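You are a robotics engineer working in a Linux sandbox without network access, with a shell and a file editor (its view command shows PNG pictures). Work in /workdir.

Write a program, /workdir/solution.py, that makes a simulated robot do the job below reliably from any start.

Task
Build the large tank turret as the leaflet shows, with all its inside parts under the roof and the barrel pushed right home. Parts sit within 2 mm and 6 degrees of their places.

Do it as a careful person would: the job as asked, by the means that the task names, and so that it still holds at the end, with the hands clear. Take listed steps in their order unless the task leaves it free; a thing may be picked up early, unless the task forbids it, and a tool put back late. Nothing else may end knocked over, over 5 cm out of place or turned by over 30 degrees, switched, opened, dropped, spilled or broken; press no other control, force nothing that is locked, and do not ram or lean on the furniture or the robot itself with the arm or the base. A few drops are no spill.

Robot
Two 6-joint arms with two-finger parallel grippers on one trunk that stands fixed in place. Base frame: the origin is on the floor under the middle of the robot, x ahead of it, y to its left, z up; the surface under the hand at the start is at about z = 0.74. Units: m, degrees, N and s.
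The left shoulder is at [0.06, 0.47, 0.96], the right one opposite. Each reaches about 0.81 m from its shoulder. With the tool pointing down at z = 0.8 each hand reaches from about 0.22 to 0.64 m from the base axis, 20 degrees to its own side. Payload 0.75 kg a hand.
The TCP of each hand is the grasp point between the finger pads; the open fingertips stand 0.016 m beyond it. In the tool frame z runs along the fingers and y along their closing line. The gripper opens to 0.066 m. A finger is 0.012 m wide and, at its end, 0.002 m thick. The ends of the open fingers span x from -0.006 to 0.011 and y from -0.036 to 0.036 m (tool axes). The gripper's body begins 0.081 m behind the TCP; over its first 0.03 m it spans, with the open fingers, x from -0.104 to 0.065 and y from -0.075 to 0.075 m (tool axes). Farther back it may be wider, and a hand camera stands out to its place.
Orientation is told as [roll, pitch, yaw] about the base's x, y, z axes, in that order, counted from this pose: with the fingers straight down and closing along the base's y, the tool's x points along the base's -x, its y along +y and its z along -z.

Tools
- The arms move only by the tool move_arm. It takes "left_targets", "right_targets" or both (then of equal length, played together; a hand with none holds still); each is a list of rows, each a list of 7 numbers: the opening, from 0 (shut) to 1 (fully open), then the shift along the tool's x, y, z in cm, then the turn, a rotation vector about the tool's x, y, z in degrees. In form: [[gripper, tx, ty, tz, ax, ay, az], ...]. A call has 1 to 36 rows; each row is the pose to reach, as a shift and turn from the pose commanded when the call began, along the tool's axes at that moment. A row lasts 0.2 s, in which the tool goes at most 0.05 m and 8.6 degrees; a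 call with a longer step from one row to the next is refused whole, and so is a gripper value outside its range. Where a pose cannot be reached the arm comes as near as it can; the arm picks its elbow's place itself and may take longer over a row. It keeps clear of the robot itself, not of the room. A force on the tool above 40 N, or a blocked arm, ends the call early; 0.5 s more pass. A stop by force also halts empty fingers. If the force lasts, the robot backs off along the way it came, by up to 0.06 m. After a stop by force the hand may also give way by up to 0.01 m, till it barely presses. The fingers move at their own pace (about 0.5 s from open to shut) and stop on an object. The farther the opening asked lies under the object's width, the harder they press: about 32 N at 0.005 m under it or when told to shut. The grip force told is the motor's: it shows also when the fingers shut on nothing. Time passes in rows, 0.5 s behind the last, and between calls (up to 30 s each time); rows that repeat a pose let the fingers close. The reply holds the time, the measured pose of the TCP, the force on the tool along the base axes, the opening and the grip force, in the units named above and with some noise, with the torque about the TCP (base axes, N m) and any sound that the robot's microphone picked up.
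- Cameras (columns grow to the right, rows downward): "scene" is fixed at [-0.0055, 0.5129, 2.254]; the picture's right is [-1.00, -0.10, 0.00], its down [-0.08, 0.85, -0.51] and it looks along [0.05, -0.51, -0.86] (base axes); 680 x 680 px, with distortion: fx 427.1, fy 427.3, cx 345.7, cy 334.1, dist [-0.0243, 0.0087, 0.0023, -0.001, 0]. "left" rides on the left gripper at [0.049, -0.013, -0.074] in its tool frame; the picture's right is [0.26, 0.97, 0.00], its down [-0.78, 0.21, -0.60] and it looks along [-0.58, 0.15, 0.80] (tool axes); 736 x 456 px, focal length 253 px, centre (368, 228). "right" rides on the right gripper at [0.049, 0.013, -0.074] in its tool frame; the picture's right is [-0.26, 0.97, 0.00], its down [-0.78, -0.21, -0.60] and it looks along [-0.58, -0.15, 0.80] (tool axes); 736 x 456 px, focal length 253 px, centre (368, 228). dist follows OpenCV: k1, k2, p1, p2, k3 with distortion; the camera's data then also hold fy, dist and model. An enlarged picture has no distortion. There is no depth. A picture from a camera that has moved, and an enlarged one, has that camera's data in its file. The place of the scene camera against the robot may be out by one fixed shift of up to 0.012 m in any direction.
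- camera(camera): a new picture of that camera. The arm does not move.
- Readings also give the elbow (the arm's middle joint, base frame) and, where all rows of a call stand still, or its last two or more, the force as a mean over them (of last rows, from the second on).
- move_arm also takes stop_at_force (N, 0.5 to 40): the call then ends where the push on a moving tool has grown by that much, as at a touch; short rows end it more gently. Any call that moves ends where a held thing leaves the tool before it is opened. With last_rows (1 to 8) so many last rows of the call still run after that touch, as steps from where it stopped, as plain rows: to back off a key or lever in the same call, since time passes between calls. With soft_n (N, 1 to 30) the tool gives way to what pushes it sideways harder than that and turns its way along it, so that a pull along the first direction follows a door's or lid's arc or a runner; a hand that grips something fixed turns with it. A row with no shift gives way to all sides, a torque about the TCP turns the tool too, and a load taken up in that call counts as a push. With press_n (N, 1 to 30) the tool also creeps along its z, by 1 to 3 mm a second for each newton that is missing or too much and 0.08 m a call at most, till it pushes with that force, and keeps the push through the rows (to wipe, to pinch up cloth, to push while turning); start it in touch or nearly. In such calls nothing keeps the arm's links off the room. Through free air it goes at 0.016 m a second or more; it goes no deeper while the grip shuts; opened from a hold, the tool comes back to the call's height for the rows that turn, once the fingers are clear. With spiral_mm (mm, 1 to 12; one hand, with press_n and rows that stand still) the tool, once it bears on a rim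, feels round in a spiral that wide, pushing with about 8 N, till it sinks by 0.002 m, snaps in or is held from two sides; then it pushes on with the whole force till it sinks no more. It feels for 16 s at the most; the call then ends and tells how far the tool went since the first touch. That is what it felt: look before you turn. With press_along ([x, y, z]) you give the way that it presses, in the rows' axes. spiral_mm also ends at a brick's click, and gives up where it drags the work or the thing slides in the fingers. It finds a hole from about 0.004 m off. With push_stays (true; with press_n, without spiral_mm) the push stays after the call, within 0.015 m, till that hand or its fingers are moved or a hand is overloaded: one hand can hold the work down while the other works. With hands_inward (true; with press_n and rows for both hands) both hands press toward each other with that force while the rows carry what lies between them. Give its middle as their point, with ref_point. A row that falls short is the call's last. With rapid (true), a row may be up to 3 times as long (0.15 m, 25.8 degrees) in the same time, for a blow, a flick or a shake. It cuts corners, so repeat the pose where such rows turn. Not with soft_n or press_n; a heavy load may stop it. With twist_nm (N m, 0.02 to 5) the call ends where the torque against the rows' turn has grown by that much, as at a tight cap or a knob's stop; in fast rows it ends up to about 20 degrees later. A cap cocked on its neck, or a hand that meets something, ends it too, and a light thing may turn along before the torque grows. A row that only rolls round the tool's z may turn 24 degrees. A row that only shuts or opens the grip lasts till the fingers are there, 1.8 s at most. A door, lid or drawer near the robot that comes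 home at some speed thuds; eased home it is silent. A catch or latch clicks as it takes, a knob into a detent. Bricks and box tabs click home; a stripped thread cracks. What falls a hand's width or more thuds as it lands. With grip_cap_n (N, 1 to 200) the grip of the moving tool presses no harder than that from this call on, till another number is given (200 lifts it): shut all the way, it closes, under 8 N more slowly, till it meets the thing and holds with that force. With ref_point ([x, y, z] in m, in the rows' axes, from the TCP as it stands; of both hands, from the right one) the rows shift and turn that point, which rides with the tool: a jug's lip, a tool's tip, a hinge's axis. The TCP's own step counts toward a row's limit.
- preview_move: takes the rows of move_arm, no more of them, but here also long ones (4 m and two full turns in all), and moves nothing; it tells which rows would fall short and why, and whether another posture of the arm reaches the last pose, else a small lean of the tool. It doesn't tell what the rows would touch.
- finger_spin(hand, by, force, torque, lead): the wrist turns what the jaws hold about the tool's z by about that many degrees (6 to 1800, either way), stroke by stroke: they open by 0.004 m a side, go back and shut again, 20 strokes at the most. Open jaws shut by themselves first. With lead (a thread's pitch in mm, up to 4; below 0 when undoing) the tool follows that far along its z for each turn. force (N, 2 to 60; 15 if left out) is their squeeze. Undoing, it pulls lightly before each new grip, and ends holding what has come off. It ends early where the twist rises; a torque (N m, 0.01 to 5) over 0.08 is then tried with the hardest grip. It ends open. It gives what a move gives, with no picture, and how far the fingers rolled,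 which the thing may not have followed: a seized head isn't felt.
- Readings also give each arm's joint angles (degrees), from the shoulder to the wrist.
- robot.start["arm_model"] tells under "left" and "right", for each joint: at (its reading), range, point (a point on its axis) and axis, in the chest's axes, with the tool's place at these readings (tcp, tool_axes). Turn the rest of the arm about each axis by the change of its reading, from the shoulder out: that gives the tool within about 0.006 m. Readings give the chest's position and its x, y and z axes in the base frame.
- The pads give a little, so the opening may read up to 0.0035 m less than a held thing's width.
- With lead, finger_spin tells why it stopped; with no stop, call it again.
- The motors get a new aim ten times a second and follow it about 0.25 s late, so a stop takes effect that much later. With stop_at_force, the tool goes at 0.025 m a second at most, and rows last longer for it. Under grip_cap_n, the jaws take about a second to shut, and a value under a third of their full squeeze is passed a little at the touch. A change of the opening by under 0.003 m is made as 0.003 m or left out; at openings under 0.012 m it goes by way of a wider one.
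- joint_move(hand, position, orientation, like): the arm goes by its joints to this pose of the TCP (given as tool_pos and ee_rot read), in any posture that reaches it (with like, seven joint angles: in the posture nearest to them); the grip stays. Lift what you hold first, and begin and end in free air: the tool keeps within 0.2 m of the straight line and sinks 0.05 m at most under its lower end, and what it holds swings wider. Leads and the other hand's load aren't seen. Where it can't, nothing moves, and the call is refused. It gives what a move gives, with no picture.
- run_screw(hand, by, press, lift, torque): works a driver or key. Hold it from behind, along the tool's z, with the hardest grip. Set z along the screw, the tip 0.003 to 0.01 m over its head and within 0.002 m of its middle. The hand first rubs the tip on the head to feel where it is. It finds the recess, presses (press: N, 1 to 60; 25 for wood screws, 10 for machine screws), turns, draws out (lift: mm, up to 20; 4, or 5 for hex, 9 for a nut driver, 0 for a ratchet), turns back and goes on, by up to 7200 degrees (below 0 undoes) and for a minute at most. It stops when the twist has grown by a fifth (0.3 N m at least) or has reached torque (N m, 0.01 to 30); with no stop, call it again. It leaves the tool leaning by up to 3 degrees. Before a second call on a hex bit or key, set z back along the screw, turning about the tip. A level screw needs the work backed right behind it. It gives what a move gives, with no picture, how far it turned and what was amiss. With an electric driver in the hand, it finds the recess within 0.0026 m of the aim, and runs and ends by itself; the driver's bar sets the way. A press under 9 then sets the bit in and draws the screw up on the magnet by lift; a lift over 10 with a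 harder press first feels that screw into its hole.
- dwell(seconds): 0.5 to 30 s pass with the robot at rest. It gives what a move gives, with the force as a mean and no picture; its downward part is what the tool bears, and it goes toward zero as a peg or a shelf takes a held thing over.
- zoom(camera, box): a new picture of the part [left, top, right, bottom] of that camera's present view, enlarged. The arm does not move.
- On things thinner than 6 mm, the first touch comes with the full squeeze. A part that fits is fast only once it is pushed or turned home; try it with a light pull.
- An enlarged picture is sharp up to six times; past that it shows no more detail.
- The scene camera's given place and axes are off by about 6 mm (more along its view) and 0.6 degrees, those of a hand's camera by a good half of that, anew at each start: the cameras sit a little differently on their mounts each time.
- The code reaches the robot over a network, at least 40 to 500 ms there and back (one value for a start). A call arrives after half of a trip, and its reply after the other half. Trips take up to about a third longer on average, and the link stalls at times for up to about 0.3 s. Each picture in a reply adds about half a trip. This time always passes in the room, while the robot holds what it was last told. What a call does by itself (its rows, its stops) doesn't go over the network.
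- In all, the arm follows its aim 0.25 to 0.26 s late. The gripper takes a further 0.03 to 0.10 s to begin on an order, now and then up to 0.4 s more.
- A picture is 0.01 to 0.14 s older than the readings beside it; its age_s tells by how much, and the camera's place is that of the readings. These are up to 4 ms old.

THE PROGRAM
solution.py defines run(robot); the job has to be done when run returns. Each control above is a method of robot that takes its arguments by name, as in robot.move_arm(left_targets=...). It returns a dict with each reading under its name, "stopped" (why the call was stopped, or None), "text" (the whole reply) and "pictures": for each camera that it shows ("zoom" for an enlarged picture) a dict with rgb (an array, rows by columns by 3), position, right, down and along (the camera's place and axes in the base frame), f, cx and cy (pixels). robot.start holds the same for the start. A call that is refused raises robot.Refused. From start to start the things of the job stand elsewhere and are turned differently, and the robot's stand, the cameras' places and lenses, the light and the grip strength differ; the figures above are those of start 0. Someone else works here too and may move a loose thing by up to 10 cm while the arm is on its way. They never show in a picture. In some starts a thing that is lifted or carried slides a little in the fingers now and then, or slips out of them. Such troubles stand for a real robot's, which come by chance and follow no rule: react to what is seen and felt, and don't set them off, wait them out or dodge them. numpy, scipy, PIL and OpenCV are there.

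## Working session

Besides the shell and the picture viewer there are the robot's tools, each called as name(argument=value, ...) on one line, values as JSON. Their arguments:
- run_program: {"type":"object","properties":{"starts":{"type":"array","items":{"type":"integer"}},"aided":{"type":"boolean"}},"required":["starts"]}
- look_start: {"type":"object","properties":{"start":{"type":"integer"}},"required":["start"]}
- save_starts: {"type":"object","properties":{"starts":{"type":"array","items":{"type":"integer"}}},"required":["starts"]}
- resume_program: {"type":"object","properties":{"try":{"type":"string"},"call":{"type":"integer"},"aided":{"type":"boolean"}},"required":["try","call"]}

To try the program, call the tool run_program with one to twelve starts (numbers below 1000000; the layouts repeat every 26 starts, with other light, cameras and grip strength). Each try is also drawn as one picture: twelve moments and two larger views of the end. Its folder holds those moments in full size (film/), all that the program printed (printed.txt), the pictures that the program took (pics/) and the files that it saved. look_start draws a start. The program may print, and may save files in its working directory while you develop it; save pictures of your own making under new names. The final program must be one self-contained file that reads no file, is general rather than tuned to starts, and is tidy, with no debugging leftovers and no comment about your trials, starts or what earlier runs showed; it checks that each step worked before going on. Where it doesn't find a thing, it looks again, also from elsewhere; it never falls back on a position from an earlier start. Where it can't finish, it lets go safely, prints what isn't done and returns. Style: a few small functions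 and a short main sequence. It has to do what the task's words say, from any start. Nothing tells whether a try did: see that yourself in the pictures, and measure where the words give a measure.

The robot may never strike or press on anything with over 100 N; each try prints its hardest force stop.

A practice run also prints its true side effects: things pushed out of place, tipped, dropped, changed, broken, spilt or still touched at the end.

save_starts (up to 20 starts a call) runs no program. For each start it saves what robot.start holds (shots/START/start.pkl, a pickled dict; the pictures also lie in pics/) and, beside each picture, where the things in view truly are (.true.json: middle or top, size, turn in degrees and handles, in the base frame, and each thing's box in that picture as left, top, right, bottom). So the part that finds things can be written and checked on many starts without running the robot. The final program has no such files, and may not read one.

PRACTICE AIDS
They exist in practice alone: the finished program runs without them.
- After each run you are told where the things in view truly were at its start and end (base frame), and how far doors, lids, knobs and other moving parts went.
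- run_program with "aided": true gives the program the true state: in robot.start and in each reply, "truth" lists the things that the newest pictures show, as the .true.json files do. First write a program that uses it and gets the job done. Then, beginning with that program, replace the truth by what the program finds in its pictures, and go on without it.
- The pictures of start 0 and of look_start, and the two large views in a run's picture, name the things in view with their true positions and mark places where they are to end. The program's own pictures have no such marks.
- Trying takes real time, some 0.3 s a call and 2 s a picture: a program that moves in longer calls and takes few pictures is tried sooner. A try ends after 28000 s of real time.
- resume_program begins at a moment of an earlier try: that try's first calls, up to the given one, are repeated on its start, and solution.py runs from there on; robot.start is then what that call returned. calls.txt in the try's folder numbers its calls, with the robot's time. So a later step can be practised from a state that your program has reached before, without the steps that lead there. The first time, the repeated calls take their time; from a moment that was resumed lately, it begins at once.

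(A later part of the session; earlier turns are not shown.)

```bash
cd /workdir; cat src/b_shapes.py; cat src/e_scene2.py
```

```text
# ---------------------------------------------------------------- the kit, the board and the hand

GREEN, BROWN, BRASS, RED, BLACK, GREY, WHITE, STEEL, WOOD, BLUE, ANY = range(11)
ALONG_X, ALONG_Y, DOWN = turn(Y, 90), turn(X, -90), turn(Y, 180)
TABLE, BOARD_TOP, BOARD_HALF, GRID = 740, 748, np.array([150, 400]), 50
RIM = [(87.5, 25.1), (78.5, 38.5), (61.5, 50.2), (34.8, 59.4), (-1.1, 61.5), (-31.8, 55.4), (-59.2, 47.2),
       (-78.6, 36.5), (-87.5, 19.1)]
RIM += [(x, -y) for x, y in RIM[::-1]]
LARGE = 60
RACK_AT, RADIO_AT, BREECH_AT, PEGS_AT = (-54.3, 0), (28, 36.4), (41.4, 0), [(-14, 30), (-14, -30)]
CUPOLA_AT, HATCH_AT = (-2.2, 27.1), (5.8, -27.9)
BORE = shift(126.5, 0, 26.5) @ ALONG_X


def rod(radius, z0, z1, paint, at=np.eye(4), sides=12):
    return lathe([(0, z0), (radius, z0), (radius, z1), (0, z1)], paint, at, sides)


def frame(x, y, a, b):
    profile = [(.3, 4), (2.1, 4), (2.1, 10.5), (1.8, 10.5), (.3, 8.5), (.3, 4)]
    return prism(oblong(x - a, x + a, y - b, y + b), profile, GREY)


def ring(at, inner, outer):
    return lathe([(inner, 3), (outer, 3), (outer, 6.3), (inner + 1, 6.3), (inner, 5), (inner, 3)], GREEN, shift(*at))


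SHELL = Mesh(
    prism(RIM, [(None, 0), (2.4, 0), (5.6, 10), (4.7, 20), (2.4, 35), (0, 50), (-3.3, 50), (1.4, 20), (-3.7, 4),
                (None, 4)], [GREEN] * 6 + [WHITE] * 3),
    frame(*RACK_AT, 13, 28), frame(*RADIO_AT, 15, 8), frame(*BREECH_AT, 20, 10),
    *[lathe([(0, 4), (3, 4), (3, 14.7), (1.8, 16), (0, 16)], GREY, shift(*at), 12) for at in PEGS_AT],
    box(88, 94.5, -24, 24, 0, 46.5, GREEN), box(94.5, 103, -24, 24, 0, 7.5, GREEN),
    *[box(94.5, 100.5, y, y + 3.7, 7.5, 39, GREEN) for y in (-24, 20.3)],
    *[box(100.5, 103, y, y + 11, 7.5, 39, GREEN) for y in (-24, 13)])
ROOF = Mesh(
    prism(RIM, [(None, -6), (-5.2, -6), (-3.2, 0), (0, 0), (0, 3), (None, 3)], [GREY] * 2 + [GREEN] * 3),
    ring(CUPOLA_AT, 18.3, 23), ring(HATCH_AT, 13.3, 17.3),
    *[lathe([(0, 3), (11, 3), (11, 13.5), (10, 15.3), (6, 17.1), (0, 17.7)], GREEN, shift(x), 16)
      for x in (-46.2, -69.3)],
    *[rod(4.5, 3, 6.4, GREEN, shift(53.2, y)) for y in (-24, 24)])
RADIO = Mesh(
    box(-15, 15, -8, 8, 0, 27, GREY), box(-12, 12, -5, 5, 27, 27.1, WHITE),
    *[rod(2.4, 27.1, 27.4, RED, shift(x), 8) for x in (-7.5, 0, 7.5)])
RACK = Mesh(
    box(-13, 13, -28, 28, 0, 10, WHITE), *[box(-12.9, 12.9, y - 1.5, y + 1.5, 10, 30, WHITE) for y in (-18, 18)],
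    *[rod(4, -28, 28, [ANY, BRASS, ANY], shift(x, 0, z) @ ALONG_Y) for x in (-8.6, 0, 8.6) for z in (15, 24)])
SEAT = Mesh(
    lathe([(0, 10), (3, 10), (3, 1.5), (4.5, 0), (8, 0), (8, 14), (9.2, 14), (11, 15.8), (11, 24.2), (9.2, 26),
           (0, 26)], [GREY] * 5 + [BROWN] * 5))
BREECH = Mesh(
    box(-20, 20, -10, 10, 0, 21.7, GREY), box(-33.6, -5, -12, 12, 12.6, 37, STEEL),
    box(-26.5, -12, -7, 7, 37, 37.1, GREY), rod(8, -5, 38, GREY, shift(z=28) @ ALONG_X, 24))
CUPOLA = Mesh(
    lathe([(15, -6), (16.8, -6), (18, -4.7), (18, 0), (23, 0), (23, 16), (16.3, 16), (15, 14.7), (15, -6)],
          [GREY] * 3 + [GREEN] * 4 + [ANY], sides=30),
    *[box(22, 23.4, -4, 4, 9, 11, BLACK, turn(Z, a)) for a in range(0, 360, 60)])
WIDE_HATCH = Mesh(
    lathe([(0, -6), (13.5, -6), (14.7, -4.7), (14.7, 0), (21, 0), (21, 2), (6.5, 3.6), (6.5, 13.5), (5, 15), (0, 15)],
          [GREY] * 3 + [GREEN] * 6))
SMALL_HATCH = Mesh(
    lathe([(0, -6), (11.8, -6), (13, -4.7), (13, 0), (17.1, 0), (17.1, 1.8), (16.8, 2.6), (16, 3), (0, 3)],
          [GREY] * 3 + [GREEN] * 5),
    box(-9, 9, -2.4, 2.4, 3, 12.6, GREY))
MANTLET = Mesh(
    box(0, 5, -20, 20, 0, 38, GREEN),
    lathe([(0, 5), (11, 5), (11, 31.5), (6.3, 31.5), (4.65, 30), (4.65, 7), (0, 7)], GREEN, shift(z=19) @ ALONG_X))
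BARREL = Mesh(
    lathe([(0, -25), (3.3, -25), (4.5, -23.8), (4.5, 0), (6.6, 0), (4.3, 205), (4.8, 205), (4.8, 212), (0, 212)],
          [STEEL] * 3 + [GREEN] * 5, sides=16))
BARREL_ROOT = Mesh(lathe([(0, -25), (4.5, -25), (4.5, 0), (6.6, 0), (6, 50)], [STEEL] * 2 + [GREEN] * 2, sides=16))
SITE = Mesh(  # the room that the turret needs while it is built
    *[prism(RIM, [(None, 0), (d, 0), (d, 50), (None, 50)], GREEN) for d in (14, 0, -15)],
    box(80, 138, -32, 32, 0, 50, GREEN))
FINGERTIP, FULL_OPEN = 16.5, 66
FINGER = [(-55, -32, 29, 6.5, 25), (-42, -25, 25, 6, 25), (-26, -16.7, 16.8, 4, 19.3), (FINGERTIP, -1.4, 8.4, 0, 1.9)]


def fingers(opening, sections=FINGER):
    """Both fingers in the tool frame, from sections (z, back, front, inner face, outer face)."""
    bodies = []
    for side in (1, -1):
        rings = [np.c_[oblong(x0, x1, *sorted(side * (opening / 2 + np.array([y0, y1])))), [z] * 4]
                 for z, x0, x1, y0, y1 in sections]
        bodies.append((np.array([0 * rings[0] + rings[0].mean(0), *rings, 0 * rings[0] + rings[-1].mean(0)]), BLACK))
    return Mesh(*bodies)


FINGER_POINTS = fingers(.2).points(5)
BODY_POINTS = Mesh(box(-108, 69, -79, 79, -110, -77, BLACK), box(-36, 78, -40, 40, -77, -57, BLACK),
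                   box(-36, 33, -79, 79, -77, -55, BLACK)).points(16)


def hand_points(openings):
    """Points of the hand in the tool frame, for each of some openings."""
    spread = np.r_[np.sign(FINGER_POINTS * Y), 0 * BODY_POINTS] / 2
    return np.r_[FINGER_POINTS, BODY_POINTS] + np.multiply.outer(np.minimum(openings, FULL_OPEN), spread)


# Fixed on the board, in its frame, as (x0, x1, y0, y1, height).
FITTINGS = [(-24, -11, 29, 69, 9), (121, 134, 29, 69, 9), (35, 75, 144, 158, 9), (35, 75, -62, -48, 9),  # the cradle
            (-66, -14, -131, -114, 14), (-49, -30, -151, -137, 14),  # the mantlet's stand
            *[(x0, x1, y, y + 16, z) for y in (-103, -239)  # the barrel's notched rests
              for x0, x1, z in ((-125, -120, 18), (-120, -104, 10.5), (-104, -99, 18))],
            (-149, -131, 214, 378, 0)]  # the label
BOARD = Mesh(box(-150, 150, -400, 400, -8, 0, BLUE), *[box(*sides, -1, z, WOOD) for *sides, z in FITTINGS])
LEAFLET = Mesh(*[box(165 + z / 2.75, 400, -240, 195, 0, z + 30, WHITE) for z in range(40, 265, 30)])  # room left for it
TRUNK = Mesh(box(0, 175, -700, 700, 0, 850, BLACK))  # room left for the plate that the arms stand on, in the base frame
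LEANS, ROUND = (0, 8, -8, 16, -16, 25, -25, 34, -34, 43, -43, 52, -52), range(0, 360, 20)
FLIPS = LEANS + tuple(sign * a for a in (65, 90, 102, 115, 135, 180) for sign in (1, -1))


def grips(width, at, past, headings=(0, 180), leans=LEANS, cost=0):
    """Tool poses that hold a part round the origin of `at`, with the fingertips that far past it."""
    return [(at @ turn(Z, heading) @ turn(Y, -lean) @ DOWN @ shift(-3.5, 0, past - FINGERTIP), width, cost)
            for heading in headings for lean in leans]


def wall_grips(a, b):
    """Grips on the shell's wall between two of its corners; they cost more where the shell would swing in them."""
    at = shift(*(a + b) / 2) @ turn(Z, bearing(a - b))
    return grips(6, at @ turn(X, 9), 10, cost=abs(at[:3, 0] @ at[:3, 3]) / 12)


def closes_freely(points, grip, width):
    """Whether the fingers come down to that width without meeting any of a part's points."""
    x, y, z = apply(inv(grip), points).T
    back, front, inner = (np.interp(z, np.array(FINGER)[:, 0], edge) for edge in np.array(FINGER)[:, 1:4].T)
    between_pads = (z < FINGERTIP + .3) & (x > back - 1.2) & (x < front + 1.2)
    return not (between_pads & (np.abs(y) > width / 2 + inner + 1.2)).any()


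class Part:
    """A thing of the kit: its place in the turret, how it may lie and be held, and where it is now.

    `turns` counts the ways round that it fits, `sink` is how deep it goes in, and `ups` are the directions that
    may point up when it lies at rest."""

    def __init__(self, name, mesh, colours, place, turns, sink, ups, holds):
        self.name, self.mesh, self.colours, self.turns, self.sink = name, mesh, colours, turns, sink
        self.places = np.array([place @ turn(Z, a) for a in np.arange(0, 360, 360 / turns)])
        self.rests = [upright(up) for up in unit(np.array(ups, float))]
        fine = mesh.points(2)
        holds = [hold for hold in holds if mesh.radius > LARGE or closes_freely(fine, *hold[:2])]
        self.grips, self.widths, self.costs = map(np.array, zip(*holds))
        self.points, self.pose, self.fell_from = mesh.points(6), None, None
        self.leeway = 0  # how far the fingers may seem to overlap other things; it grows when no grip is left

    def shun(self, k):
        """Makes a grip that has failed, and those like it, dearer."""
        self.costs = self.costs + 3 / (1 + np.array([gap(grip, self.grips[k], 30) for grip in self.grips]) / 10)

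    def heading(self, T):
        return bearing((T @ inv(self.rests[0]))[:3, 0])

    def is_upright(self, T, cosine):
        return T[..., 2, :3] @ self.rests[0][2, :3] > cosine

    def unspun(self, T, was):
        """A fitted pose, for a round part without the spin about its axis, which no picture shows."""
        return T @ turn(Z, -rotation_vector(inv(was) @ T)[2]) if self.turns > 6 else T

    def laid_flat(self, T):
        """The pose in which the part would lie on level ground that is nearest to a given one."""
        alike = T @ inv(self.places[0]) @ self.places
        ups = np.array([(P @ inv(rest))[:3, 2] for P in alike for rest in self.rests])
        middle = shift(*apply(T, self.mesh.middle))
        return middle @ upright(ups[ups[:, 2].argmax()]) @ inv(middle) @ T


def kit():
    """The parts in the leaflet's order."""
    return [
        Part('shell', SHELL, [GREEN, WHITE], np.eye(4), 1, 0, [Z],
             [g for a, b in zip(RIM[2:15], RIM[3:16]) for g in wall_grips(np.r_[a, 40], np.r_[b, 40])]),
        Part('rack', RACK, [BRASS, WHITE], shift(*RACK_AT, 4), 2, 6.5, [Z, X, Y, -Z],
             grips(25.5, shift(z=25), 4.5, (90, 270)) + grips(56, shift(z=20), 5, leans=FLIPS, cost=2)),
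        Part('radio', RADIO, [GREY, RED, WHITE], shift(*RADIO_AT, 4), 2, 6.5, [Z, Y, X, -Z],
             grips(16, shift(z=21), 3.5, leans=FLIPS) + grips(30, shift(z=21), 3.5, (90, 270), FLIPS)),
        *[Part('seat', SEAT, [BROWN, GREY], shift(*at, 4), 18, 12, [Z, (1, 0, .19), (1, 0, -1.1), -Z],
               grips(22, shift(z=20), 5, ROUND, FLIPS)
               + grips(26, shift(z=13) @ turn(X, 90), 4, [0], range(0, 360, 20), cost=6)) for at in PEGS_AT],
        Part('breech', BREECH, [BLACK, GREY, WHITE], shift(*BREECH_AT, 4), 1, 6.5, [Z, Y, -Y, -Z],
             grips(24, shift(-12, 0, 29), 7)
             + [g for a in (90, -90) for g in grips(37, shift(-12, 0, 18.5) @ turn(X, a), 5)]
             + grips(40, shift(z=3), 3, (90, 270), [sign * a for a in range(95, 150, 10) for sign in (1, -1)], cost=3)
             + [g for a in range(-130, 131, 20)
                for g in grips(16, shift(28, 0, 28) @ turn(X, a), 4, leans=LEANS[:9], cost=2)]),
        Part('mantlet', MANTLET, [GREEN], shift(95, 0, 7.5), 1, 32, [(-.285, 0, 1), X, Z, (-.33, 1, 0), (-.33, -1, 0)],
             grips(22, shift(21, 0, 19), 6, leans=FLIPS)
             + [g for a in (-90, -45, -20, 20, 45, 90)
                for g in grips(22, shift(21, 0, 19) @ turn(X, a), 6, leans=LEANS[:7], cost=2)]
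             + grips(40, shift(2.5, 0, 30), 5, leans=FLIPS, cost=3)
             + [g for y in (-14, 14) for g in grips(5, shift(2.5, y, 33), 4, (90, 270), cost=3)]),
        Part('roof', ROOF, [GREEN], shift(z=50), 1, 6, [Z],
             grips(24.5, shift(2.2, -2.7, 3) @ turn(Z, 8.3), 6, leans=LEANS[:9])
             + grips(22, shift(-46.2, 0, 10), 5.5, (0, 30, 150, 180, 210, 330), cost=4)),
        Part('small hatch', SMALL_HATCH, [GREEN], shift(*HATCH_AT, 56.4), 2, 6, [Z, (1, 0, -1.3), (0, 1, -1.5)],
             grips(5, shift(z=9), 4) + grips(18, shift(z=9), 4, (90, 270), cost=.5)
             + grips(5, shift(z=10.5), 3.5, cost=1) + grips(34, shift(z=1), 3, range(0, 360, 30), FLIPS, cost=2)),
        Part('cupola', CUPOLA, [GREEN], shift(*CUPOLA_AT, 56.5), 6, 6, [Z, X, -Z],
             [g for lean in FLIPS  # leaning ahead shows the slots
              for g in grips(46, shift(z=9), 6, range(0, 360, 15), [lean], cost=2 * (lean < 0))]),
        Part('wide hatch', WIDE_HATCH, [GREEN], shift(*CUPOLA_AT, 72.6), 18, 6, [Z, (1, 0, -1.3)],
             grips(13, shift(z=10), 4.5, ROUND) + grips(13, shift(z=11.5), 4, ROUND, cost=1)
             + grips(42, shift(z=1), 3, (0, 180), FLIPS[7:], cost=2)),
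        Part('barrel', BARREL, [GREEN], BORE, 36, 25, [(-1, 0, -.01)],
             [g for z, heading, cost in ((45, 180, 0), (58, 180, 3), (90, 180, 20), (45, 0, 20))
              for a in range(-30, 31, 10)  # at heading 180 the hand's camera sees the spigot
              for g in grips(13.2 - z / 50, shift(z=z) @ turn(Z, a) @ turn(Y, -90), 4, [heading], LEANS[:11], cost)])]


# ---------------------------------------------------------------- planning

MOVE_COST, SLACK, ROBOT_FRONT = 4, 5, 250
WEDGING = 50  # fingers that stand wider than this get wedged between the shell's walls
# Where things may be set down, in the board's frame.
SPOTS = lattice(380, 10)[np.abs(lattice(380, 10)[:, 0] + 15) < 115]


def awkwardness(arm, part, poses, chart):
    """What each grip costs an arm at each of some poses of a part; infinite where it cannot be had."""
    tools = (poses[:, None] @ part.grips).reshape(-1, 4, 4)
    costs, usable = np.full(len(tools), np.inf), np.flatnonzero(tools[:, 2, 2] < -.55)
    if len(usable):
        spare = np.minimum(arm.spare(tools[usable]), arm.spare(shift(z=50) @ tools[usable]))
        usable, spare = usable[spare > 3], spare[spare > 3]
        grip = usable % len(part.grips)
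        points = apply_each(tools[usable].astype('f4'), hand_points(part.widths + SLACK).astype('f4')[grip])
        costs[usable] = part.costs[grip] + 5 * (1 + tools[usable, 2, 2]) + 12 / spare
        for margin, penalty in ((-part.leeway, np.inf), (0, 8), (2, 1.5), (5, .5)):
            costs[usable] += np.where(chart.lift(points, margin) > -margin / 2 - .5, penalty, 0)
    return costs.reshape(len(poses), len(part.grips))


def stopovers(scene, arms, part, chart):
    """Poses in which a part could lie free on the board: near each arm, and between them."""
    spots, poses = apply(scene.board, SPOTS), []
    far = np.array([norm(spots[:, :2] - arm.shoulder[:2], axis=1) for arm in arms])
    for rest in part.rests[:2]:
        for heading in np.arange(0, 360 / (part.turns if rest[2, 2] > .999 else 1), 22.5):
            T = turn(Z, heading) @ rest @ shift(*-part.mesh.middle)
            T = shift(z=-apply(T, part.points)[:, 2].min()) @ T
            points = spots[:, None] + apply(T, part.points)
            free = (chart.under(points, 6) < spots[0, 2] + 1).all(1) & (chart.lift(points) > -1)
            free &= (chart.under(points, -8) > spots[0, 2] - 1).mean(1) > (.7 if part.mesh is ROOF else .9)
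            crowded = sum(35 * (chart.under(points, margin).max(1) > spots[0, 2] + 11) for margin in (14, 28))
            for distance in (*np.abs(far - 440), far.max(0)) if free.any() else ():
                poses.append(shift(*spots[np.where(free, distance + crowded, np.inf).argmin()]) @ T)
    return np.array(poses).reshape(-1, 4, 4)


def first_move(start, stops, goals):
    """Of the cheapest way to a goal, the first grip and the index of the pose to go to among stops and goals.

    Each argument holds the costs of all grips, a row for each pose."""
    costs = np.r_[stops, 1.5 * goals]
    to_go = np.r_[np.full(len(stops), np.inf), np.zeros(len(goals))]
    for _ in range(3):
        to_go = np.minimum(to_go, ((to_go[:, None] + costs).min(0) + costs).min(1) + MOVE_COST)
    totals = start + to_go[:, None] + costs
    index, grip = np.unravel_index(totals.argmin(), totals.shape)
    return grip, index, totals.min()


def plan(scene, arms, part, goals, fitters, reserved=()):
    """The arm, the grip and the pose for a part's next move, and whether that pose is a goal; None if there is no way.

    With no goals, any upright pose clear of what is reserved will do."""
    chart = scene.chart(part)

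    def costs(poses, able=arms):
        return np.hstack([awkwardness(arm, part, poses, chart) + (0 if arm in able else np.inf) for arm in arms])

    stops = stopovers(scene, arms, part, scene.chart(part, more=reserved))
    if goals is None:
        goals = stops[part.is_upright(stops, .99)]
    start, ends = costs(part.pose[None]), costs(goals, fitters)
    ends[:, np.tile(part.widths, len(arms)) > WEDGING] = np.inf
    if (start + ends).min() < MOVE_COST:
        stops = stops[:1]
    grip, index, total = first_move(start, costs(stops), ends)
    note('plan', part=part.name, total=total)
    if np.isfinite(total):
        return arms[grip // len(part.grips)], grip % len(part.grips), np.r_[stops, goals][index], index >= len(stops)


def in_the_way(scene, arms, site):
    """The loose parts that lie where the turret is to stand, or so near it that they would be hard to take."""
    def cost(part, *more):
        chart = scene.chart(part, scene.parts[0], more=more)
        return min(awkwardness(arm, part, part.pose[None], chart).min() for arm in arms)

    taken = Chart(0, [(SITE, site)])
    return [part for part in scene.known()[1:]
            if taken.under(apply(part.pose, part.points)).max() > 0 or cost(part, (SITE, site)) > cost(part) + 2]


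def choose_site(scene, arms):
    """A pose for the shell where the left hand reaches all of it and the right hand can push the barrel in."""
    sites = np.array([scene.board @ shift(*spot) @ turn(Z, heading)
                      for spot in SPOTS[SPOTS[:, 0] > -110] for heading in range(-130, -59, 10)])
    costs = 0
    for arm, x, easy in ((arms[0], 115, 480), (arms[0], 0, 460), (arms[1], 170, 590)):
        reach = norm((sites @ shift(x))[:, :2, 3] - arm.shoulder[:2], axis=1)
        costs += np.maximum(reach - easy, 0) ** 2 / 400
    costs[sites[:, 0, 3] + 370 * sites[:, 0, 0] < ROBOT_FRONT] = np.inf
    sites, costs = sites[np.argsort(costs)[:3000]], np.sort(costs)[:3000]
    turret = SHELL.joined(Mesh(rod(9, 0, 255, GREEN)), BORE).points(10)
    costs[scene.fittings.lift(apply_each(sites, turret), 4) > .5] = np.inf
    footprints = apply_each(sites, SITE.points(10) * [1, 1, 0])
    covers = {part: Chart(0, [(part.mesh, part.pose)]).under(footprints, 5).max(1) > 0 for part in scene.known()[1:]}
    costs += sum(covered * (8 if part.mesh is ROOF else 3) for part, covered in covers.items())
    for _ in range(12):
        site = sites[costs.argmin()]
        stuck = [p for p in in_the_way(scene, arms, site) if not plan(scene, arms, p, None, arms, [(SITE, site)])]
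        if not stuck:
            break
        costs += 6 * covers[stuck[0]] + 30 * (norm(sites[:, :2, 3] - site[:2, 3], axis=1) < 25)
    note('site', cost=costs.min())
    return site
```

```bash
cd /workdir; cat src/c_vision.py; cat dev/t_shove2.py; cat dev/env.py
```

```text
# ---------------------------------------------------------------- seeing

BOARD_BLUE = np.array([68, 100, 137])
# For each paint: redness, blueness and brightness (as in Picture.colours), and how far each may be off.
PAINTS = np.array([[-.18, -.85, 4.35, .17, .3, .65], [.8, -.62, 4.1, .2, .25, .7], [.66, -2, 4.4, .36, .75, .7],
                   [1.5, -.4, 4.4, .55, .3, .6], [0, 0, 3.55, .27, .35, .5], [0, -.08, 4.2, .23, .3, .65],
                   [.06, -.25, 4.85, .18, .26, .65], [0, -.1, 4.7, .4, .5, .9], [.44, -.8, 4.9, .12, .2, .45],
                   [-.82, .7, 4.6, .2, .2, .5], [0, 0, 0, 99, 99, 99]], 'f4')


def likeness(colours, paints):
    table = PAINTS[paints]
    return 1 / (1 + (((colours - table[..., :3]) / table[..., 3:]) ** 2).sum(-1) ** 2 / 6)


def weights(paints):
    """Edges with the same paint on both sides are often faint, and count less."""
    return np.where(paints[0] == paints[1], .25, 1)


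def sample(image, uv):
    flat = (uv - .5).astype('f4').reshape(-1, uv.shape[-2], 2)
    found = cv2.remap(image, flat, None, cv2.INTER_LINEAR, borderMode=cv2.BORDER_REPLICATE)
    return found.reshape(uv.shape[:-1] + image.shape[2:])


class Picture:
    """A picture of a hand's camera, with the readings of that arm."""

    def __init__(self, arm, data):
        self.arm, self.rgb, self.opening = arm, data['rgb'], arm.opening
        self.focus, self.centre = data['f'], np.array([data['cx'], data['cy']])
        self.readings = arm.inverse(arm.reading)
        self.locate()

    def locate(self):
        """Works out where the camera was, and which pixels the fingers leave clear."""
        self.tool = self.arm.forward(self.readings + self.arm.offsets)
        self.camera = self.tool @ self.arm.mount
        self.view, self.blurred = inv(self.camera), {}
        self.clear = np.ones(self.rgb.shape[:2], 'u1')
        corners = fingers(self.opening).corners
        for side in (1, -1):
            finger = np.vstack([corners[corners[:, 1] * side > 0], [-20, side * (self.opening / 2 + 40), -60]])
            self.cover(apply(self.tool, finger), .5, self.clear)
        self.clear[[0, 1, -2, -1]] = self.clear[:, [0, 1, -2, -1]] = 0

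    def relative_to(self, T):
        """This picture with its camera placed in the frame of a pose."""
        picture = copy.copy(self)
        picture.camera, picture.view = inv(T) @ self.camera, self.view @ T
        return picture

    def cover(self, points, margin, image, value=0):
        """Paints over the convex hull of some points, and a margin round it."""
        hull = cv2.convexHull(self.project(points).astype('i4'))
        cv2.fillConvexPoly(image, hull, value)
        cv2.polylines(image, [hull], True, value, min(int(2 * margin * self.scale(points.mean(0))) + 1, 99))

    def project(self, points):
        seen = apply(self.view, points)
        return seen[..., :2] / np.maximum(seen[..., 2:], 3) * self.focus + self.centre

    def scale(self, point):
        """Pixels to the millimetre at a point."""
        return self.focus / max(apply(self.view, point)[2], 3)

    def rays(self, uv):
        return np.c_[(uv - self.centre) / self.focus, np.ones(len(uv))]

    def colours(self, blur):
        """Redness, blueness and brightness on log scales."""
        blur = 2 ** round(np.log2(max(blur, 1)))
        if blur not in self.blurred:
            logs = np.log(cv2.GaussianBlur(self.rgb * self.arm.balance.astype('f4'), (0, 0), .8 * blur) + 10)
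            self.blurred[blur] = logs @ np.array([[2.5, 0, 0], [-2.5, -2.5, 1], [0, 2.5, 0]], 'f4')
        return self.blurred[blur]

    def contour(self, mesh, T, count, others=()):
        """Points on a mesh's visible edges: their places, normals in the picture, paints on both sides, spacing."""
        faces, edges = apply(self.view @ T, mesh.faces), apply(T, mesh.edges)
        a, b = (((mesh.normals @ (self.view @ T)[:3, :3].T) * faces[:, 0]).sum(1) < 0)[mesh.sides.T]
        edges = edges[(a != b) | (a & mesh.marked)]
        ends = np.cumsum(norm(edges[:, 1] - edges[:, 0], axis=1))
        along = (np.arange(count) + .5) * ends[-1] / count
        index = np.searchsorted(ends, along)
        tangents = unit(edges[index, 1] - edges[index, 0])
        points = edges[index, 1] - tangents * (ends[index] - along)[:, None]
        uv, depth = self.project(points), apply(self.view, points)[:, 2]
        run = self.project(points + .1 * tangents) - uv
        normals = unit(run) @ [[0, 1], [-1, 0]]
        keep = (sample(self.clear, uv) > 0) & (depth > 10) & (norm(run, axis=1) * depth > .04 * self.focus)
        points, uv, normals, depth = points[keep], uv[keep], normals[keep], depth[keep]
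        faces = np.concatenate([faces] + [apply(self.view @ P, other.faces) for other, P in others])
        paints = np.concatenate([mesh.paints] + [other.paints for other, _ in others] + [[ANY]])
        reach, hit = first_hit(faces, self.rays(np.r_[uv + .1 * normals, uv - .1 * normals]))
        keep = reach.reshape(2, -1).max(0) > depth - .7
        return points[keep], normals[keep], paints[hit].reshape(2, -1)[:, keep], ends[-1] / count

    def drift(self, mesh, A, B):
        """How far (mm) a mesh's outline lies apart in this picture between two poses."""
        points, normals, _, _ = self.contour(mesh, A, 600)
        moves = ((self.project(apply(B @ inv(A), points)) - self.project(points)) * normals).sum(1)
        return np.quantile(np.abs(moves), .9) / self.scale(A[:3, 3]) if len(moves) else np.inf

    def edginess(self, uv, normals, paints, width):
        """Contrast across edges supposed at these pixels, and how well the colours on both sides suit them."""
        image = self.colours(width / 1.5)
        a, b = sample(image, uv + width * normals), sample(image, uv - width * normals)
        return norm(a - b, axis=-1), (.15 + .85 * likeness(a, paints[0])) * (.15 + .85 * likeness(b, paints[1]))

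    def edges_near(self, points, normals, paints, reach):
        """Offsets (mm) and strengths of the edges within reach of contour points, along their normals."""
        scale = self.focus / apply(self.view, points)[:, 2]
        steps = np.linspace(-reach, reach, 25)[:, None]
        uv = self.project(points) + (steps * scale)[..., None] * normals
        contrast, suits = self.edginess(uv, normals, paints, max(1.5, reach * np.median(scale) / 6))
        a, b, c = contrast[:-2], contrast[1:-1], contrast[2:]
        offsets = steps[1:-1] + reach / 24 * np.clip((a - c) / np.minimum(a - 2 * b + c, -1e-6), -1, 1)
        peaks = (b >= a) & (b > c) & (sample(self.clear, uv[1:-1]) > 0)
        return offsets, peaks * b ** 2 / (b ** 2 + .03) * suits[1:-1]


def fit(mesh, T, pictures, freedom, reaches=(5, 2.5, 1.5), others=(), count=500):
    """Moves a mesh onto the edges in pictures, within its freedom (degrees about and mm along the base axes).

    Returns the pose and the share of the visible contour that was found there."""
    pivot, start, x, score = shift(*apply(T, mesh.middle)), T, np.zeros(6), 0
    for reach in reaches:
        found = []
        for picture in pictures:
            points, normals, paints, spacing = picture.contour(mesh, T, count, others)
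            if len(points) > 8:
                seen = apply(picture.view, points)
                push = np.c_[normals, -(normals * seen[:, :2]).sum(1) / seen[:, 2]] @ picture.view[:3, :3]
                J = np.c_[np.radians(np.cross(points - apply(T, mesh.middle), push)), push]
                grain = np.maximum(1, 2.5 * seen[:, 2] / picture.focus)
                offsets, strengths = picture.edges_near(points, normals, paints, reach)
                lengths = weights(paints) * spacing / grain ** 2
                found.append((J, offsets.T + (J @ x)[:, None], strengths.T, lengths))
        if not found:
            return T, 0
        J, offsets, strengths, lengths = map(np.concatenate, zip(*found))
        for spread in np.geomspace(reach / 2, reach / 5, 8):
            pulls = strengths * np.exp(-.5 * ((offsets - (J @ x)[:, None]) / spread) ** 2)
            pulls *= (lengths / (pulls.sum(1) + .1))[:, None]
            stiffness = J.T * pulls.sum(1) @ J + np.diag(1 / np.square(freedom))
            x = np.linalg.solve(stiffness, J.T @ (pulls * offsets).sum(1))
        T = pivot @ motion(x) @ inv(pivot) @ start
        score = np.average((strengths * np.exp(-((offsets - (J @ x)[:, None]) / .8) ** 2)).max(1), weights=lengths)
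    return T, score


def slide(mesh, T, picture, shifts, width, others=(), count=150):
    """The best of some shifts of a pose, judged by edges of the given coarseness (mm), and its score."""
    points, normals, paints, _ = picture.contour(mesh, T, count, others)
    if len(points) < 8:
        return T, 0
    uv = picture.project(points + shifts[:, None])
    contrast, suits = picture.edginess(uv, normals, paints, max(1.5, width * picture.scale(points.mean(0))))
    scores = np.average(contrast / (contrast + .4) * suits, 1, weights(paints))
    return shift(*shifts[scores.argmax()]) @ T, scores.max()


def turned_to_slots(T, picture):
    """The cupola's pose, turned so that its six vision slots lie on the dark marks round its wall, if they show."""
    a = np.radians(np.arange(0, 360, 2))
    rings = apply(T, np.array([np.c_[23 * np.cos(a), 23 * np.sin(a), 0 * a + z] for z in (6, 10, 14)]))
    low, middle, high = sample(picture.colours(1)[..., 2] * picture.clear, picture.project(rings))
    facing = (unit(picture.camera[:3, 3] - rings[1]) * unit(rings[1] - apply(T, 10 * Z))).sum(1)
    wave = (np.clip(np.minimum(low, high) - middle, 0, 1) * np.maximum(facing - .1, 0) * np.exp(6j * a)).sum()
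    return T @ turn(Z, np.degrees(np.angle(wave)) / 6) if abs(wave) > .08 else T


def lattice(reach, step, axes=(X, Y)):
    steps = np.arange(-(reach // step), reach // step + 1) * step
    return np.array(list(itertools.product(steps, repeat=len(axes)))) @ np.array(axes)


def find_mount(arm, pictures):
    """Sets where the camera sits on the hand, from the outline of the fingers."""
    tips = fingers(arm.opening, FINGER[-2:])
    tips.marked[:] = False
    tips.sides[(tips.edges[..., 2] < 0).all(1)] = 0
    picture = copy.copy(pictures[0])
    bright = np.sort([p.rgb for p in pictures], 0)[-2]
    picture.rgb = np.maximum(bright, (48 / arm.balance).astype('f4'))  # hides the fingers' hollows
    picture.blurred, picture.clear = {}, np.ones_like(picture.clear)
    T = picture.tool
    for reach, step in ((15, 1.5), (4, .8)):
        T, _ = slide(tips, T, picture, lattice(reach, step, (X, Y, Z)), step / 1.5)
    T, score = fit(tips, T, [picture], [.1, .1, .1, 9, 9, 9])
    if score < .3:
        raise Trouble(f'the {arm.side} camera does not show the fingers')
    arm.mount = inv(T) @ picture.camera


def find_balance(arm, pictures):
    """Sets the factors that take out a camera's colour cast, from the blue of the board."""
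    blue = np.concatenate([p.rgb[blue_of(p) > 0] for p in pictures])
    if len(blue) < 10000:
        raise Trouble(f'the {arm.side} camera does not show the board')
    arm.balance = BOARD_BLUE / np.median(blue, 0)


def blue_of(picture):
    redness, blueness, brightness = np.moveaxis(picture.colours(1), 2, 0)
    return ((blueness - redness > .75) & (redness < -.3) & (brightness > 3.7)) * picture.clear


def board_marks(picture):
    """Rays to points of the board's outline and to points of its printed grid."""
    blue, colours = cv2.morphologyEx(blue_of(picture), cv2.MORPH_OPEN, np.ones((3, 3))), picture.colours(1)
    warmth = colours[..., 0] - colours[..., 1]
    wood = ((warmth > .7) & (colours[..., 0] > .2) & (colours[..., 2] > 4.3)).astype('u1')
    near_both = cv2.dilate(blue, np.ones((5, 5))) * cv2.dilate(wood, np.ones((5, 5)))
    rim = (np.abs(warmth + .15) < .55) * near_both * picture.clear
    grey = colours[..., 2] + colours[..., 0] / 5
    ridge = (grey - cv2.GaussianBlur(grey, (0, 0), 2.5)) * cv2.erode(blue, np.ones((9, 9)))
    lines = ridge > max(np.quantile(ridge, 1 - .06 * blue.mean()), .005)
    return [picture.rays(np.argwhere(mask)[::step, ::-1] + .5) for mask, step in ((rim, 3), (lines, 4))]


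def on_plane(camera, rays, height=0):
    rays = rays @ camera[:3, :3].T
    return camera[:2, 3] + rays[:, :2] * (camera[2, 3] - height) / np.maximum(-rays[:, 2:], .05)


def rough_board(pictures):
    """The place, square to the robot, where the board would cover the most blue."""
    ground = lattice(700, 10).reshape(141, 141, 3) + [400, 0, BOARD_TOP]
    votes = sum(sample((2. * blue_of(p) - 1) * p.clear, p.project(ground))
                * (unit(p.camera[:3, 3] - ground)[..., 2] > .5) for p in pictures)
    return shift(*ground.reshape(-1, 3)[cv2.blur(np.sign(votes), tuple(BOARD_HALF[::-1] // 5 + 1)).argmax()])


def calibrate(arms, pictures):
    """Finds each camera's mount and colour cast, the errors of the joint readings, and the pose of the board."""
    for arm in arms:
        find_balance(arm, [p for p in pictures if p.arm is arm])
        find_mount(arm, [p for p in pictures if p.arm is arm])
    for picture in pictures:
        picture.locate()
    marks, guess = [board_marks(p) for p in pictures], rough_board(pictures)
    doubt = np.r_[np.tile([3] * 6 + [.4] * 6, 2), 10, 50, 50, .5]  # joints and mount of each arm, then the board

    def unpack(x):
        errors = {arm: (y[:6], motion(y[6:]) @ arm.mount) for arm, y in zip(arms, x[:24].reshape(2, 12))}
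        return guess @ motion([0, 0, *x[24:]]), errors

    def misses(x, spread, grid):
        board, errors = unpack(x)
        out = [x / doubt]
        for picture, (rim, lines) in zip(pictures, marks):
            offsets, mount = errors[picture.arm]
            camera = inv(board) @ picture.arm.forward(picture.readings + offsets) @ mount
            miss = (np.abs(on_plane(camera, rim)) - BOARD_HALF).max(1)
            if grid:
                off = (on_plane(camera, lines) + GRID / 2) % GRID - GRID / 2
                miss = np.r_[miss[::4], off[np.arange(len(off)), np.abs(off).argmin(1)]]
            out.append(.5 * miss / np.hypot(miss, spread))
        return np.concatenate(out)

    x = np.zeros(len(doubt))
    for stage in ((30, False), (10, False), (3, False), (3, True), (1.2, True)):
        x = least_squares(misses, x, x_scale=doubt, args=stage, max_nfev=12, ftol=1e-4).x
    if np.quantile(np.abs(misses(x, 1.2, True)), .4) > .35:
        raise Trouble("the board's grid is not made out")
    board, errors = unpack(x)
    for arm in arms:
        arm.offsets, arm.mount = errors[arm]
        arm.read(arm.reply)
    for picture in pictures:
        picture.locate()
    return board
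from env import *
import glob
rows = []
for f in sorted(glob.glob('../runs/0[345]*_start*/log.pkl')):
    if int(f.split('/')[2][:3]) < int(sys.argv[1]): continue
    try: D = pickle.load(open(f, 'rb')); L = D['log']
    except Exception: continue
    S = []; truth = None; pre = None; force = None
    for w, k in L:
        if w == 'truth': truth = k
        if w == 'picture' and not S: force = k['reply']['right_grasp_force']
        if w == 'shove':
            if not S: pre = truth
            S.append(k)
    if not S: continue
    def rel(t):
        g = lambda s: [x for x in t if s in x['name']]
        if not (g('mantlet') and g('barrel')): return None
        m, b = g('mantlet')[0], g('barrel')[0]; d = (np.array(b['centre']) - m['centre']) * 1000
        return apply(turn(Z, -m['yaw']), d).round(1)
    jam = max([k['short'] for k in S if k['given'] > 2], default=-9)
    rows.append((jam, f.split('/')[2], force, 'pre', rel(pre), 'end', rel(truth), 'z', [int(round(k['off'][2])) for k in S], 'given', round(S[-1]['given']), 'short', round(S[-1]['short'], 1)))
for r in sorted(rows, key=lambda r: -r[0])[:int(sys.argv[2])]: print(round(r[0], 1), *r[1:])
import sys,os,pickle,glob,time,json; sys.path.insert(0,'/workdir/dev')
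for f in sorted(glob.glob('/workdir/src/*.py')): exec(compile(open(f).read(),f,'exec'))
from PIL import Image
from layouts import SHORT
np.set_printoptions(suppress=True,precision=2,linewidth=200)
class R_: pass
def load_survey(f):
    L=pickle.load(open(f,'rb')); r=R_(); r.start=L['start']; arms=[Arm(r,s) for s in ('left','right')]; pics=[]; T={}
    for s,reply,v in L['views']:
        a=arms[s=='right']; a.read(reply); pics.append(Picture(a,v['pictures'][s]))
        t=v['truth']
        for x in t['things'] if isinstance(t,dict) else t: T[SHORT.get(x['name'],x['name']),tuple(x['centre'])]=x
    return arms,pics,[(k[0],x) for k,x in T.items()]
def plan_view(p,B,xr=(260,-220),yr=(500,-500),res=1,z=0):
    P=np.stack([*np.meshgrid(np.arange(xr[0],xr[1],-res),np.arange(yr[0],yr[1],-res),indexing='ij')],-1); P=apply(B,np.dstack([P,0*P[...,0]+z]))
    uv=p.project(P); return sample(p.rgb,uv), sample(p.clear,uv)*unit(p.camera[:3,3]-P)[...,2]
def overlay(p,items,scale=1,crop=None,gamma=.7):
    im=cv2.resize((255*(p.rgb/255)**gamma).astype('u1'),None,fx=scale,fy=scale,interpolation=cv2.INTER_AREA if scale<1 else cv2.INTER_CUBIC)
    for mesh,T,*o in items:
        P=p.contour(mesh,T,500,*o)[0]
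        for u,v in (p.project(P)*scale).astype(int): im[v,u]=(255,0,255)
    return im
def tile(ims,cols,out='/workdir/pics/sheet.png'):
    ims=list(ims)
    while len(ims)%cols: ims.append(0*ims[0])
    Image.fromarray(np.vstack([np.hstack(ims[k:k+cols]) for k in range(0,len(ims),cols)])).save(out)
def calibrated(f):
    arms,pics,T=load_survey(f); B,cal=pickle.load(open('/workdir/dev/cal.pkl','rb'))[f]
    for a,c in zip(arms,cal): a.offsets,a.mount,a.balance=c
    for p in pics: p.locate()
    return arms,pics,T,B
NAME={'small':'small hatch','wide':'wide hatch'}
def truth_pose(part,x):
    "pose from the truth, for upright parts"
    R=turn(Z,x['yaw'])@(part.rests[0] if part.name=='barrel' or (part.name=='mantlet' and x['tilt']>8) else np.eye(4))
    return shift(*np.array(x['centre'])*1000)@R@shift(*-part.mesh.middle)
def load_log(f):
    "arms, pictures, notes, truths of a logged run"
    L=pickle.load(open(f if f.endswith('.pkl') else f+'/log.pkl','rb')); r=R_(); r.start=L['start']; arms=[Arm(r,s) for s in ('left','right')]
    B=None
    if L.get('cal'):
        B=L['cal'][0]
        for a,c in zip(arms,L['cal'][1]): a.offsets,a.mount,a.balance,a.told_mount=c
    pics=[]; notes=[]; truth=None
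    for what,k in L['log']:
        if what=='picture':
            a=arms[k['side']=='right']; a.read(k['reply']); d=dict(k['data']); d['rgb']=cv2.imdecode(d['rgb'],1); p=Picture(a,d); p.truth=truth; p.call=k['call']; pics.append(p)
            if 'mount' in k and len(pics)>14: a.offsets,a.mount=k['offsets'],k['mount']; p.locate()
        elif what=='truth': truth=[(NAME.get(SHORT.get(x['name']),SHORT.get(x['name'],x['name'])),x) for x in (k['things'] if isinstance(k,dict) else k)]
        else: notes.append((what,k,len(pics)-1))
    return arms,pics,notes,B
def all_truth(pics):
    T={}
    for p in pics:
        for n,x in p.truth or []:
            if 'centre' in x: T[n,tuple(x['centre'])]=x
    return [(k[0],x) for k,x in T.items()]
NOTES=[]
def note(what,**k): NOTES.append((what,k))
def truth_scene(n):
    "scene from the saved truth of a layout (tilts guessed)"
    from layouts import things
    r=R_(); r.start=pickle.load(open(f'/workdir/shots/{n}/start.pkl','rb')); arms=[Arm(r,s) for s in ('left','right')]
    T={}
    for cam in ('scene','left','right'):
        for x in json.load(open(f'/workdir/shots/{n}/pics/000_{cam}.true.json'))['things']:
            if 'centre' in x: k=SHORT.get(x['name'],x['name']); T[NAME.get(k,k),tuple(x['centre'])]=x
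    T=[(k[0],x) for k,x in T.items()]
    b=[x for k,x in T if k=='board'][0]; parts=kit(); S=Scene(shift(1000*b['centre'][0],1000*b['centre'][1],748)@turn(Z,b['yaw']+90),parts)
    for k,x in T:
        for p in parts:
            if p.name==k and p.pose is None:
                rest=p.rests[0 if k=='barrel' else 2 if x['tilt']>120 else 1 if x['tilt']>60 else 0]
                p.pose=S.lying(p,1000*np.array(x['centre']),turn(Z,x['yaw'])@rest); break
    return arms,S
def state_scene(f,name):
    "arms and scene as saved before a part"
    L=pickle.load(open(f+'/log.pkl','rb')); r=R_(); r.start=L['start']; arms=[Arm(r,s) for s in ('left','right')]; parts=kit()
    St=[k for w,k in L['log'] if w=='state' and k['name']==name][0]
    for a,v in zip(arms,St['arms']): vars(a).update(v)
    S=Scene(St['board'],parts); turret=parts[0]
    for p,T,loose in zip(parts,St['poses'],St['loose']):
        p.pose=T
        if not loose:
            rel=inv(turret.pose)@T; turret.mesh=turret.mesh.joined(p.mesh,min(p.places,key=lambda P:gap(P,rel))); S.parts.remove(p)
    return arms,S,[(SITE,St['site'])] if St['site'] is not None else []
```

```bash
cd /workdir/dev; cat logger.py | head -80; cat multi.py; cat judge.py; ls ../runs | wc -l; nproc
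```

```text
import pickle, time
np.set_printoptions(legacy='1.25', suppress=True, precision=1, linewidth=200)
LOG = []


def note(what, **k):
    LOG.append((what, copy.deepcopy(k)))


class Spy:
    "passes calls on, and keeps pictures, readings and truth"
    def __init__(s, robot): s.robot, s.start, s.Refused, s.calls = robot, robot.start, robot.Refused, 0
    def __getattr__(s, name):
        def call(**k):
            r = getattr(s.robot, name)(**k); s.calls += 1
            if name in ('move_arm', 'joint_move'):
                extra = [l for l in r['text'].split('\n') if not l.startswith(('time_s', 'left_', 'right_', 'chest'))]
                if extra or r['stopped']: note('said', call=s.calls, text=extra, stopped=r['stopped'])
            if 'truth' in r and r.get('pictures'): LOG.append(('truth', r['truth']))
            return r
        return call


_init = Picture.__init__
def _logged(self, arm, data):
    _init(self, arm, data); self.index = sum(e[0] == 'picture' for e in LOG)
    d = dict(data); d['rgb'] = cv2.imencode('.png', data['rgb'])[1]
    LOG.append(('picture', dict(side=arm.side, data=d, reply={k: v for k, v in arm.reply.items() if k not in ('pictures', 'truth', 'arm_model')}, call=getattr(arm.robot, 'calls', 0))))
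Picture.__init__ = _logged


def save(bench, robot):
    cal = bench.scene and (bench.scene.board, [(a.offsets, a.mount, a.balance, None) for a in bench.arms])
    pickle.dump(dict(start=robot.start, log=LOG, cal=cal), open('log.pkl', 'wb'))


def checkpoint(bench, name):
    arms = [{k: v for k, v in vars(a).items() if k not in ('robot', 'reply', 'load')} for a in bench.arms]
    note('state', name=name, call=bench.arms[0].robot.calls, arms=arms, board=bench.scene.board, busy=bench.arms.index(bench.busy) if bench.busy else 0,
         poses=[p.pose for p in bench.parts], loose=[p in bench.scene.parts for p in bench.parts], site=bench.reserved[0][1] if bench.reserved else None)


_follow = Arm.follow
def _logged_follow(self, path, learn=True):
    before, sag, play = self.joints, self.sag.copy(), self.play.copy()
    _follow(self, path, learn)
    note('follow', side=self.side, before=before, aim=np.array(path[-1]), after=self.joints, sag=sag, play=play, n=len(path), learn=learn)
Arm.follow = _logged_follow


_send = Arm.send
def _logged_send(self, rows):
    _send(self, rows)
    note('sent', side=self.side, command=self.inverse(self.command) + self.offsets, joints=self.joints, sag=self.sag * self.strain(self.joints), opening=self.opening,
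         wrench=self.reply[self.side + '_wrist_force'] + self.reply[self.side + '_ft_torque'], time=self.reply['time_s'])
Arm.send = _logged_send
"multi.py half run:idx,idx ... : one sheet from several runs"
import sys,os,subprocess,numpy as np
from PIL import Image
ims=[]; px=int(os.environ.get('PX',480))
for a in sys.argv[2:]:
    r,idx=a.split(':'); idx=idx.split(',')
    subprocess.run([sys.executable,'view.py','../runs/'+r.replace('_','_start'),sys.argv[1],*idx]); im=np.array(Image.open('../pics/sheet.png')); cols=im.shape[1]//px
    ims+=[im[k//cols*px:(k//cols+1)*px,k%cols*px:(k%cols+1)*px] for k in range(len(idx))]
cols=min(1500//px,len(ims)); ims+=[0*ims[0]]*(-len(ims)%cols)
Image.fromarray(np.vstack([np.hstack(ims[k:k+cols]) for k in range(0,len(ims),cols)])).save('../pics/sheet.png')
"true offsets of the parts from their places, from the last truth that shows each with the shell"
from env import *
K=kit()
for f in sys.argv[1:]:
    L=pickle.load(open(f+'/log.pkl','rb')); last={}
    for w,k in L['log']:
        if w!='truth': continue
        T=[(NAME.get(SHORT.get(x['name']),SHORT.get(x['name'],x['name'])),x) for x in (k['things'] if isinstance(k,dict) else k) if 'centre' in x]
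        s=[x for n,x in T if n=='shell']
        if not s: continue
        S=shift(*1000*np.array(s[0]['centre']))@turn(Z,s[0]['yaw'])@shift(-5.0,0,-25)
        for j,p in enumerate(K[1:]):
            c=[(apply(inv(S),1000*np.array(x['centre']))-apply(p.places[0],p.mesh.middle),x) for n,x in T if n==p.name]
            if c:
                d,x=min(c,key=lambda t:norm(t[0]))
                if norm(d)<15 or p.name!='seat': last[j]=(d,(x['yaw']-s[0]['yaw']+180/p.turns)%(360/p.turns)-180/p.turns,x['tilt'])
    out=[]
    for j,p in enumerate(K[1:]):
        if j not in last: out.append(p.name+' unseen'); continue
        d,yaw,tilt=last[j]
        if p.name=='barrel': d=d+[0,0,5.5]; tilt=0; d[1]/=2
        bad=np.abs(d).max()>1.9 or (p.turns<7 and abs(yaw)>3) or tilt>2
        out.append(f"{p.name[:5]} {d.round(0).astype(int)} y{yaw*(p.turns<7):.0f} t{tilt}".replace('  ',' ').replace('[ ','[') if bad or os.environ.get('ALL') else '.')
    print(f.split('/')[-1],*out)
175
2
```

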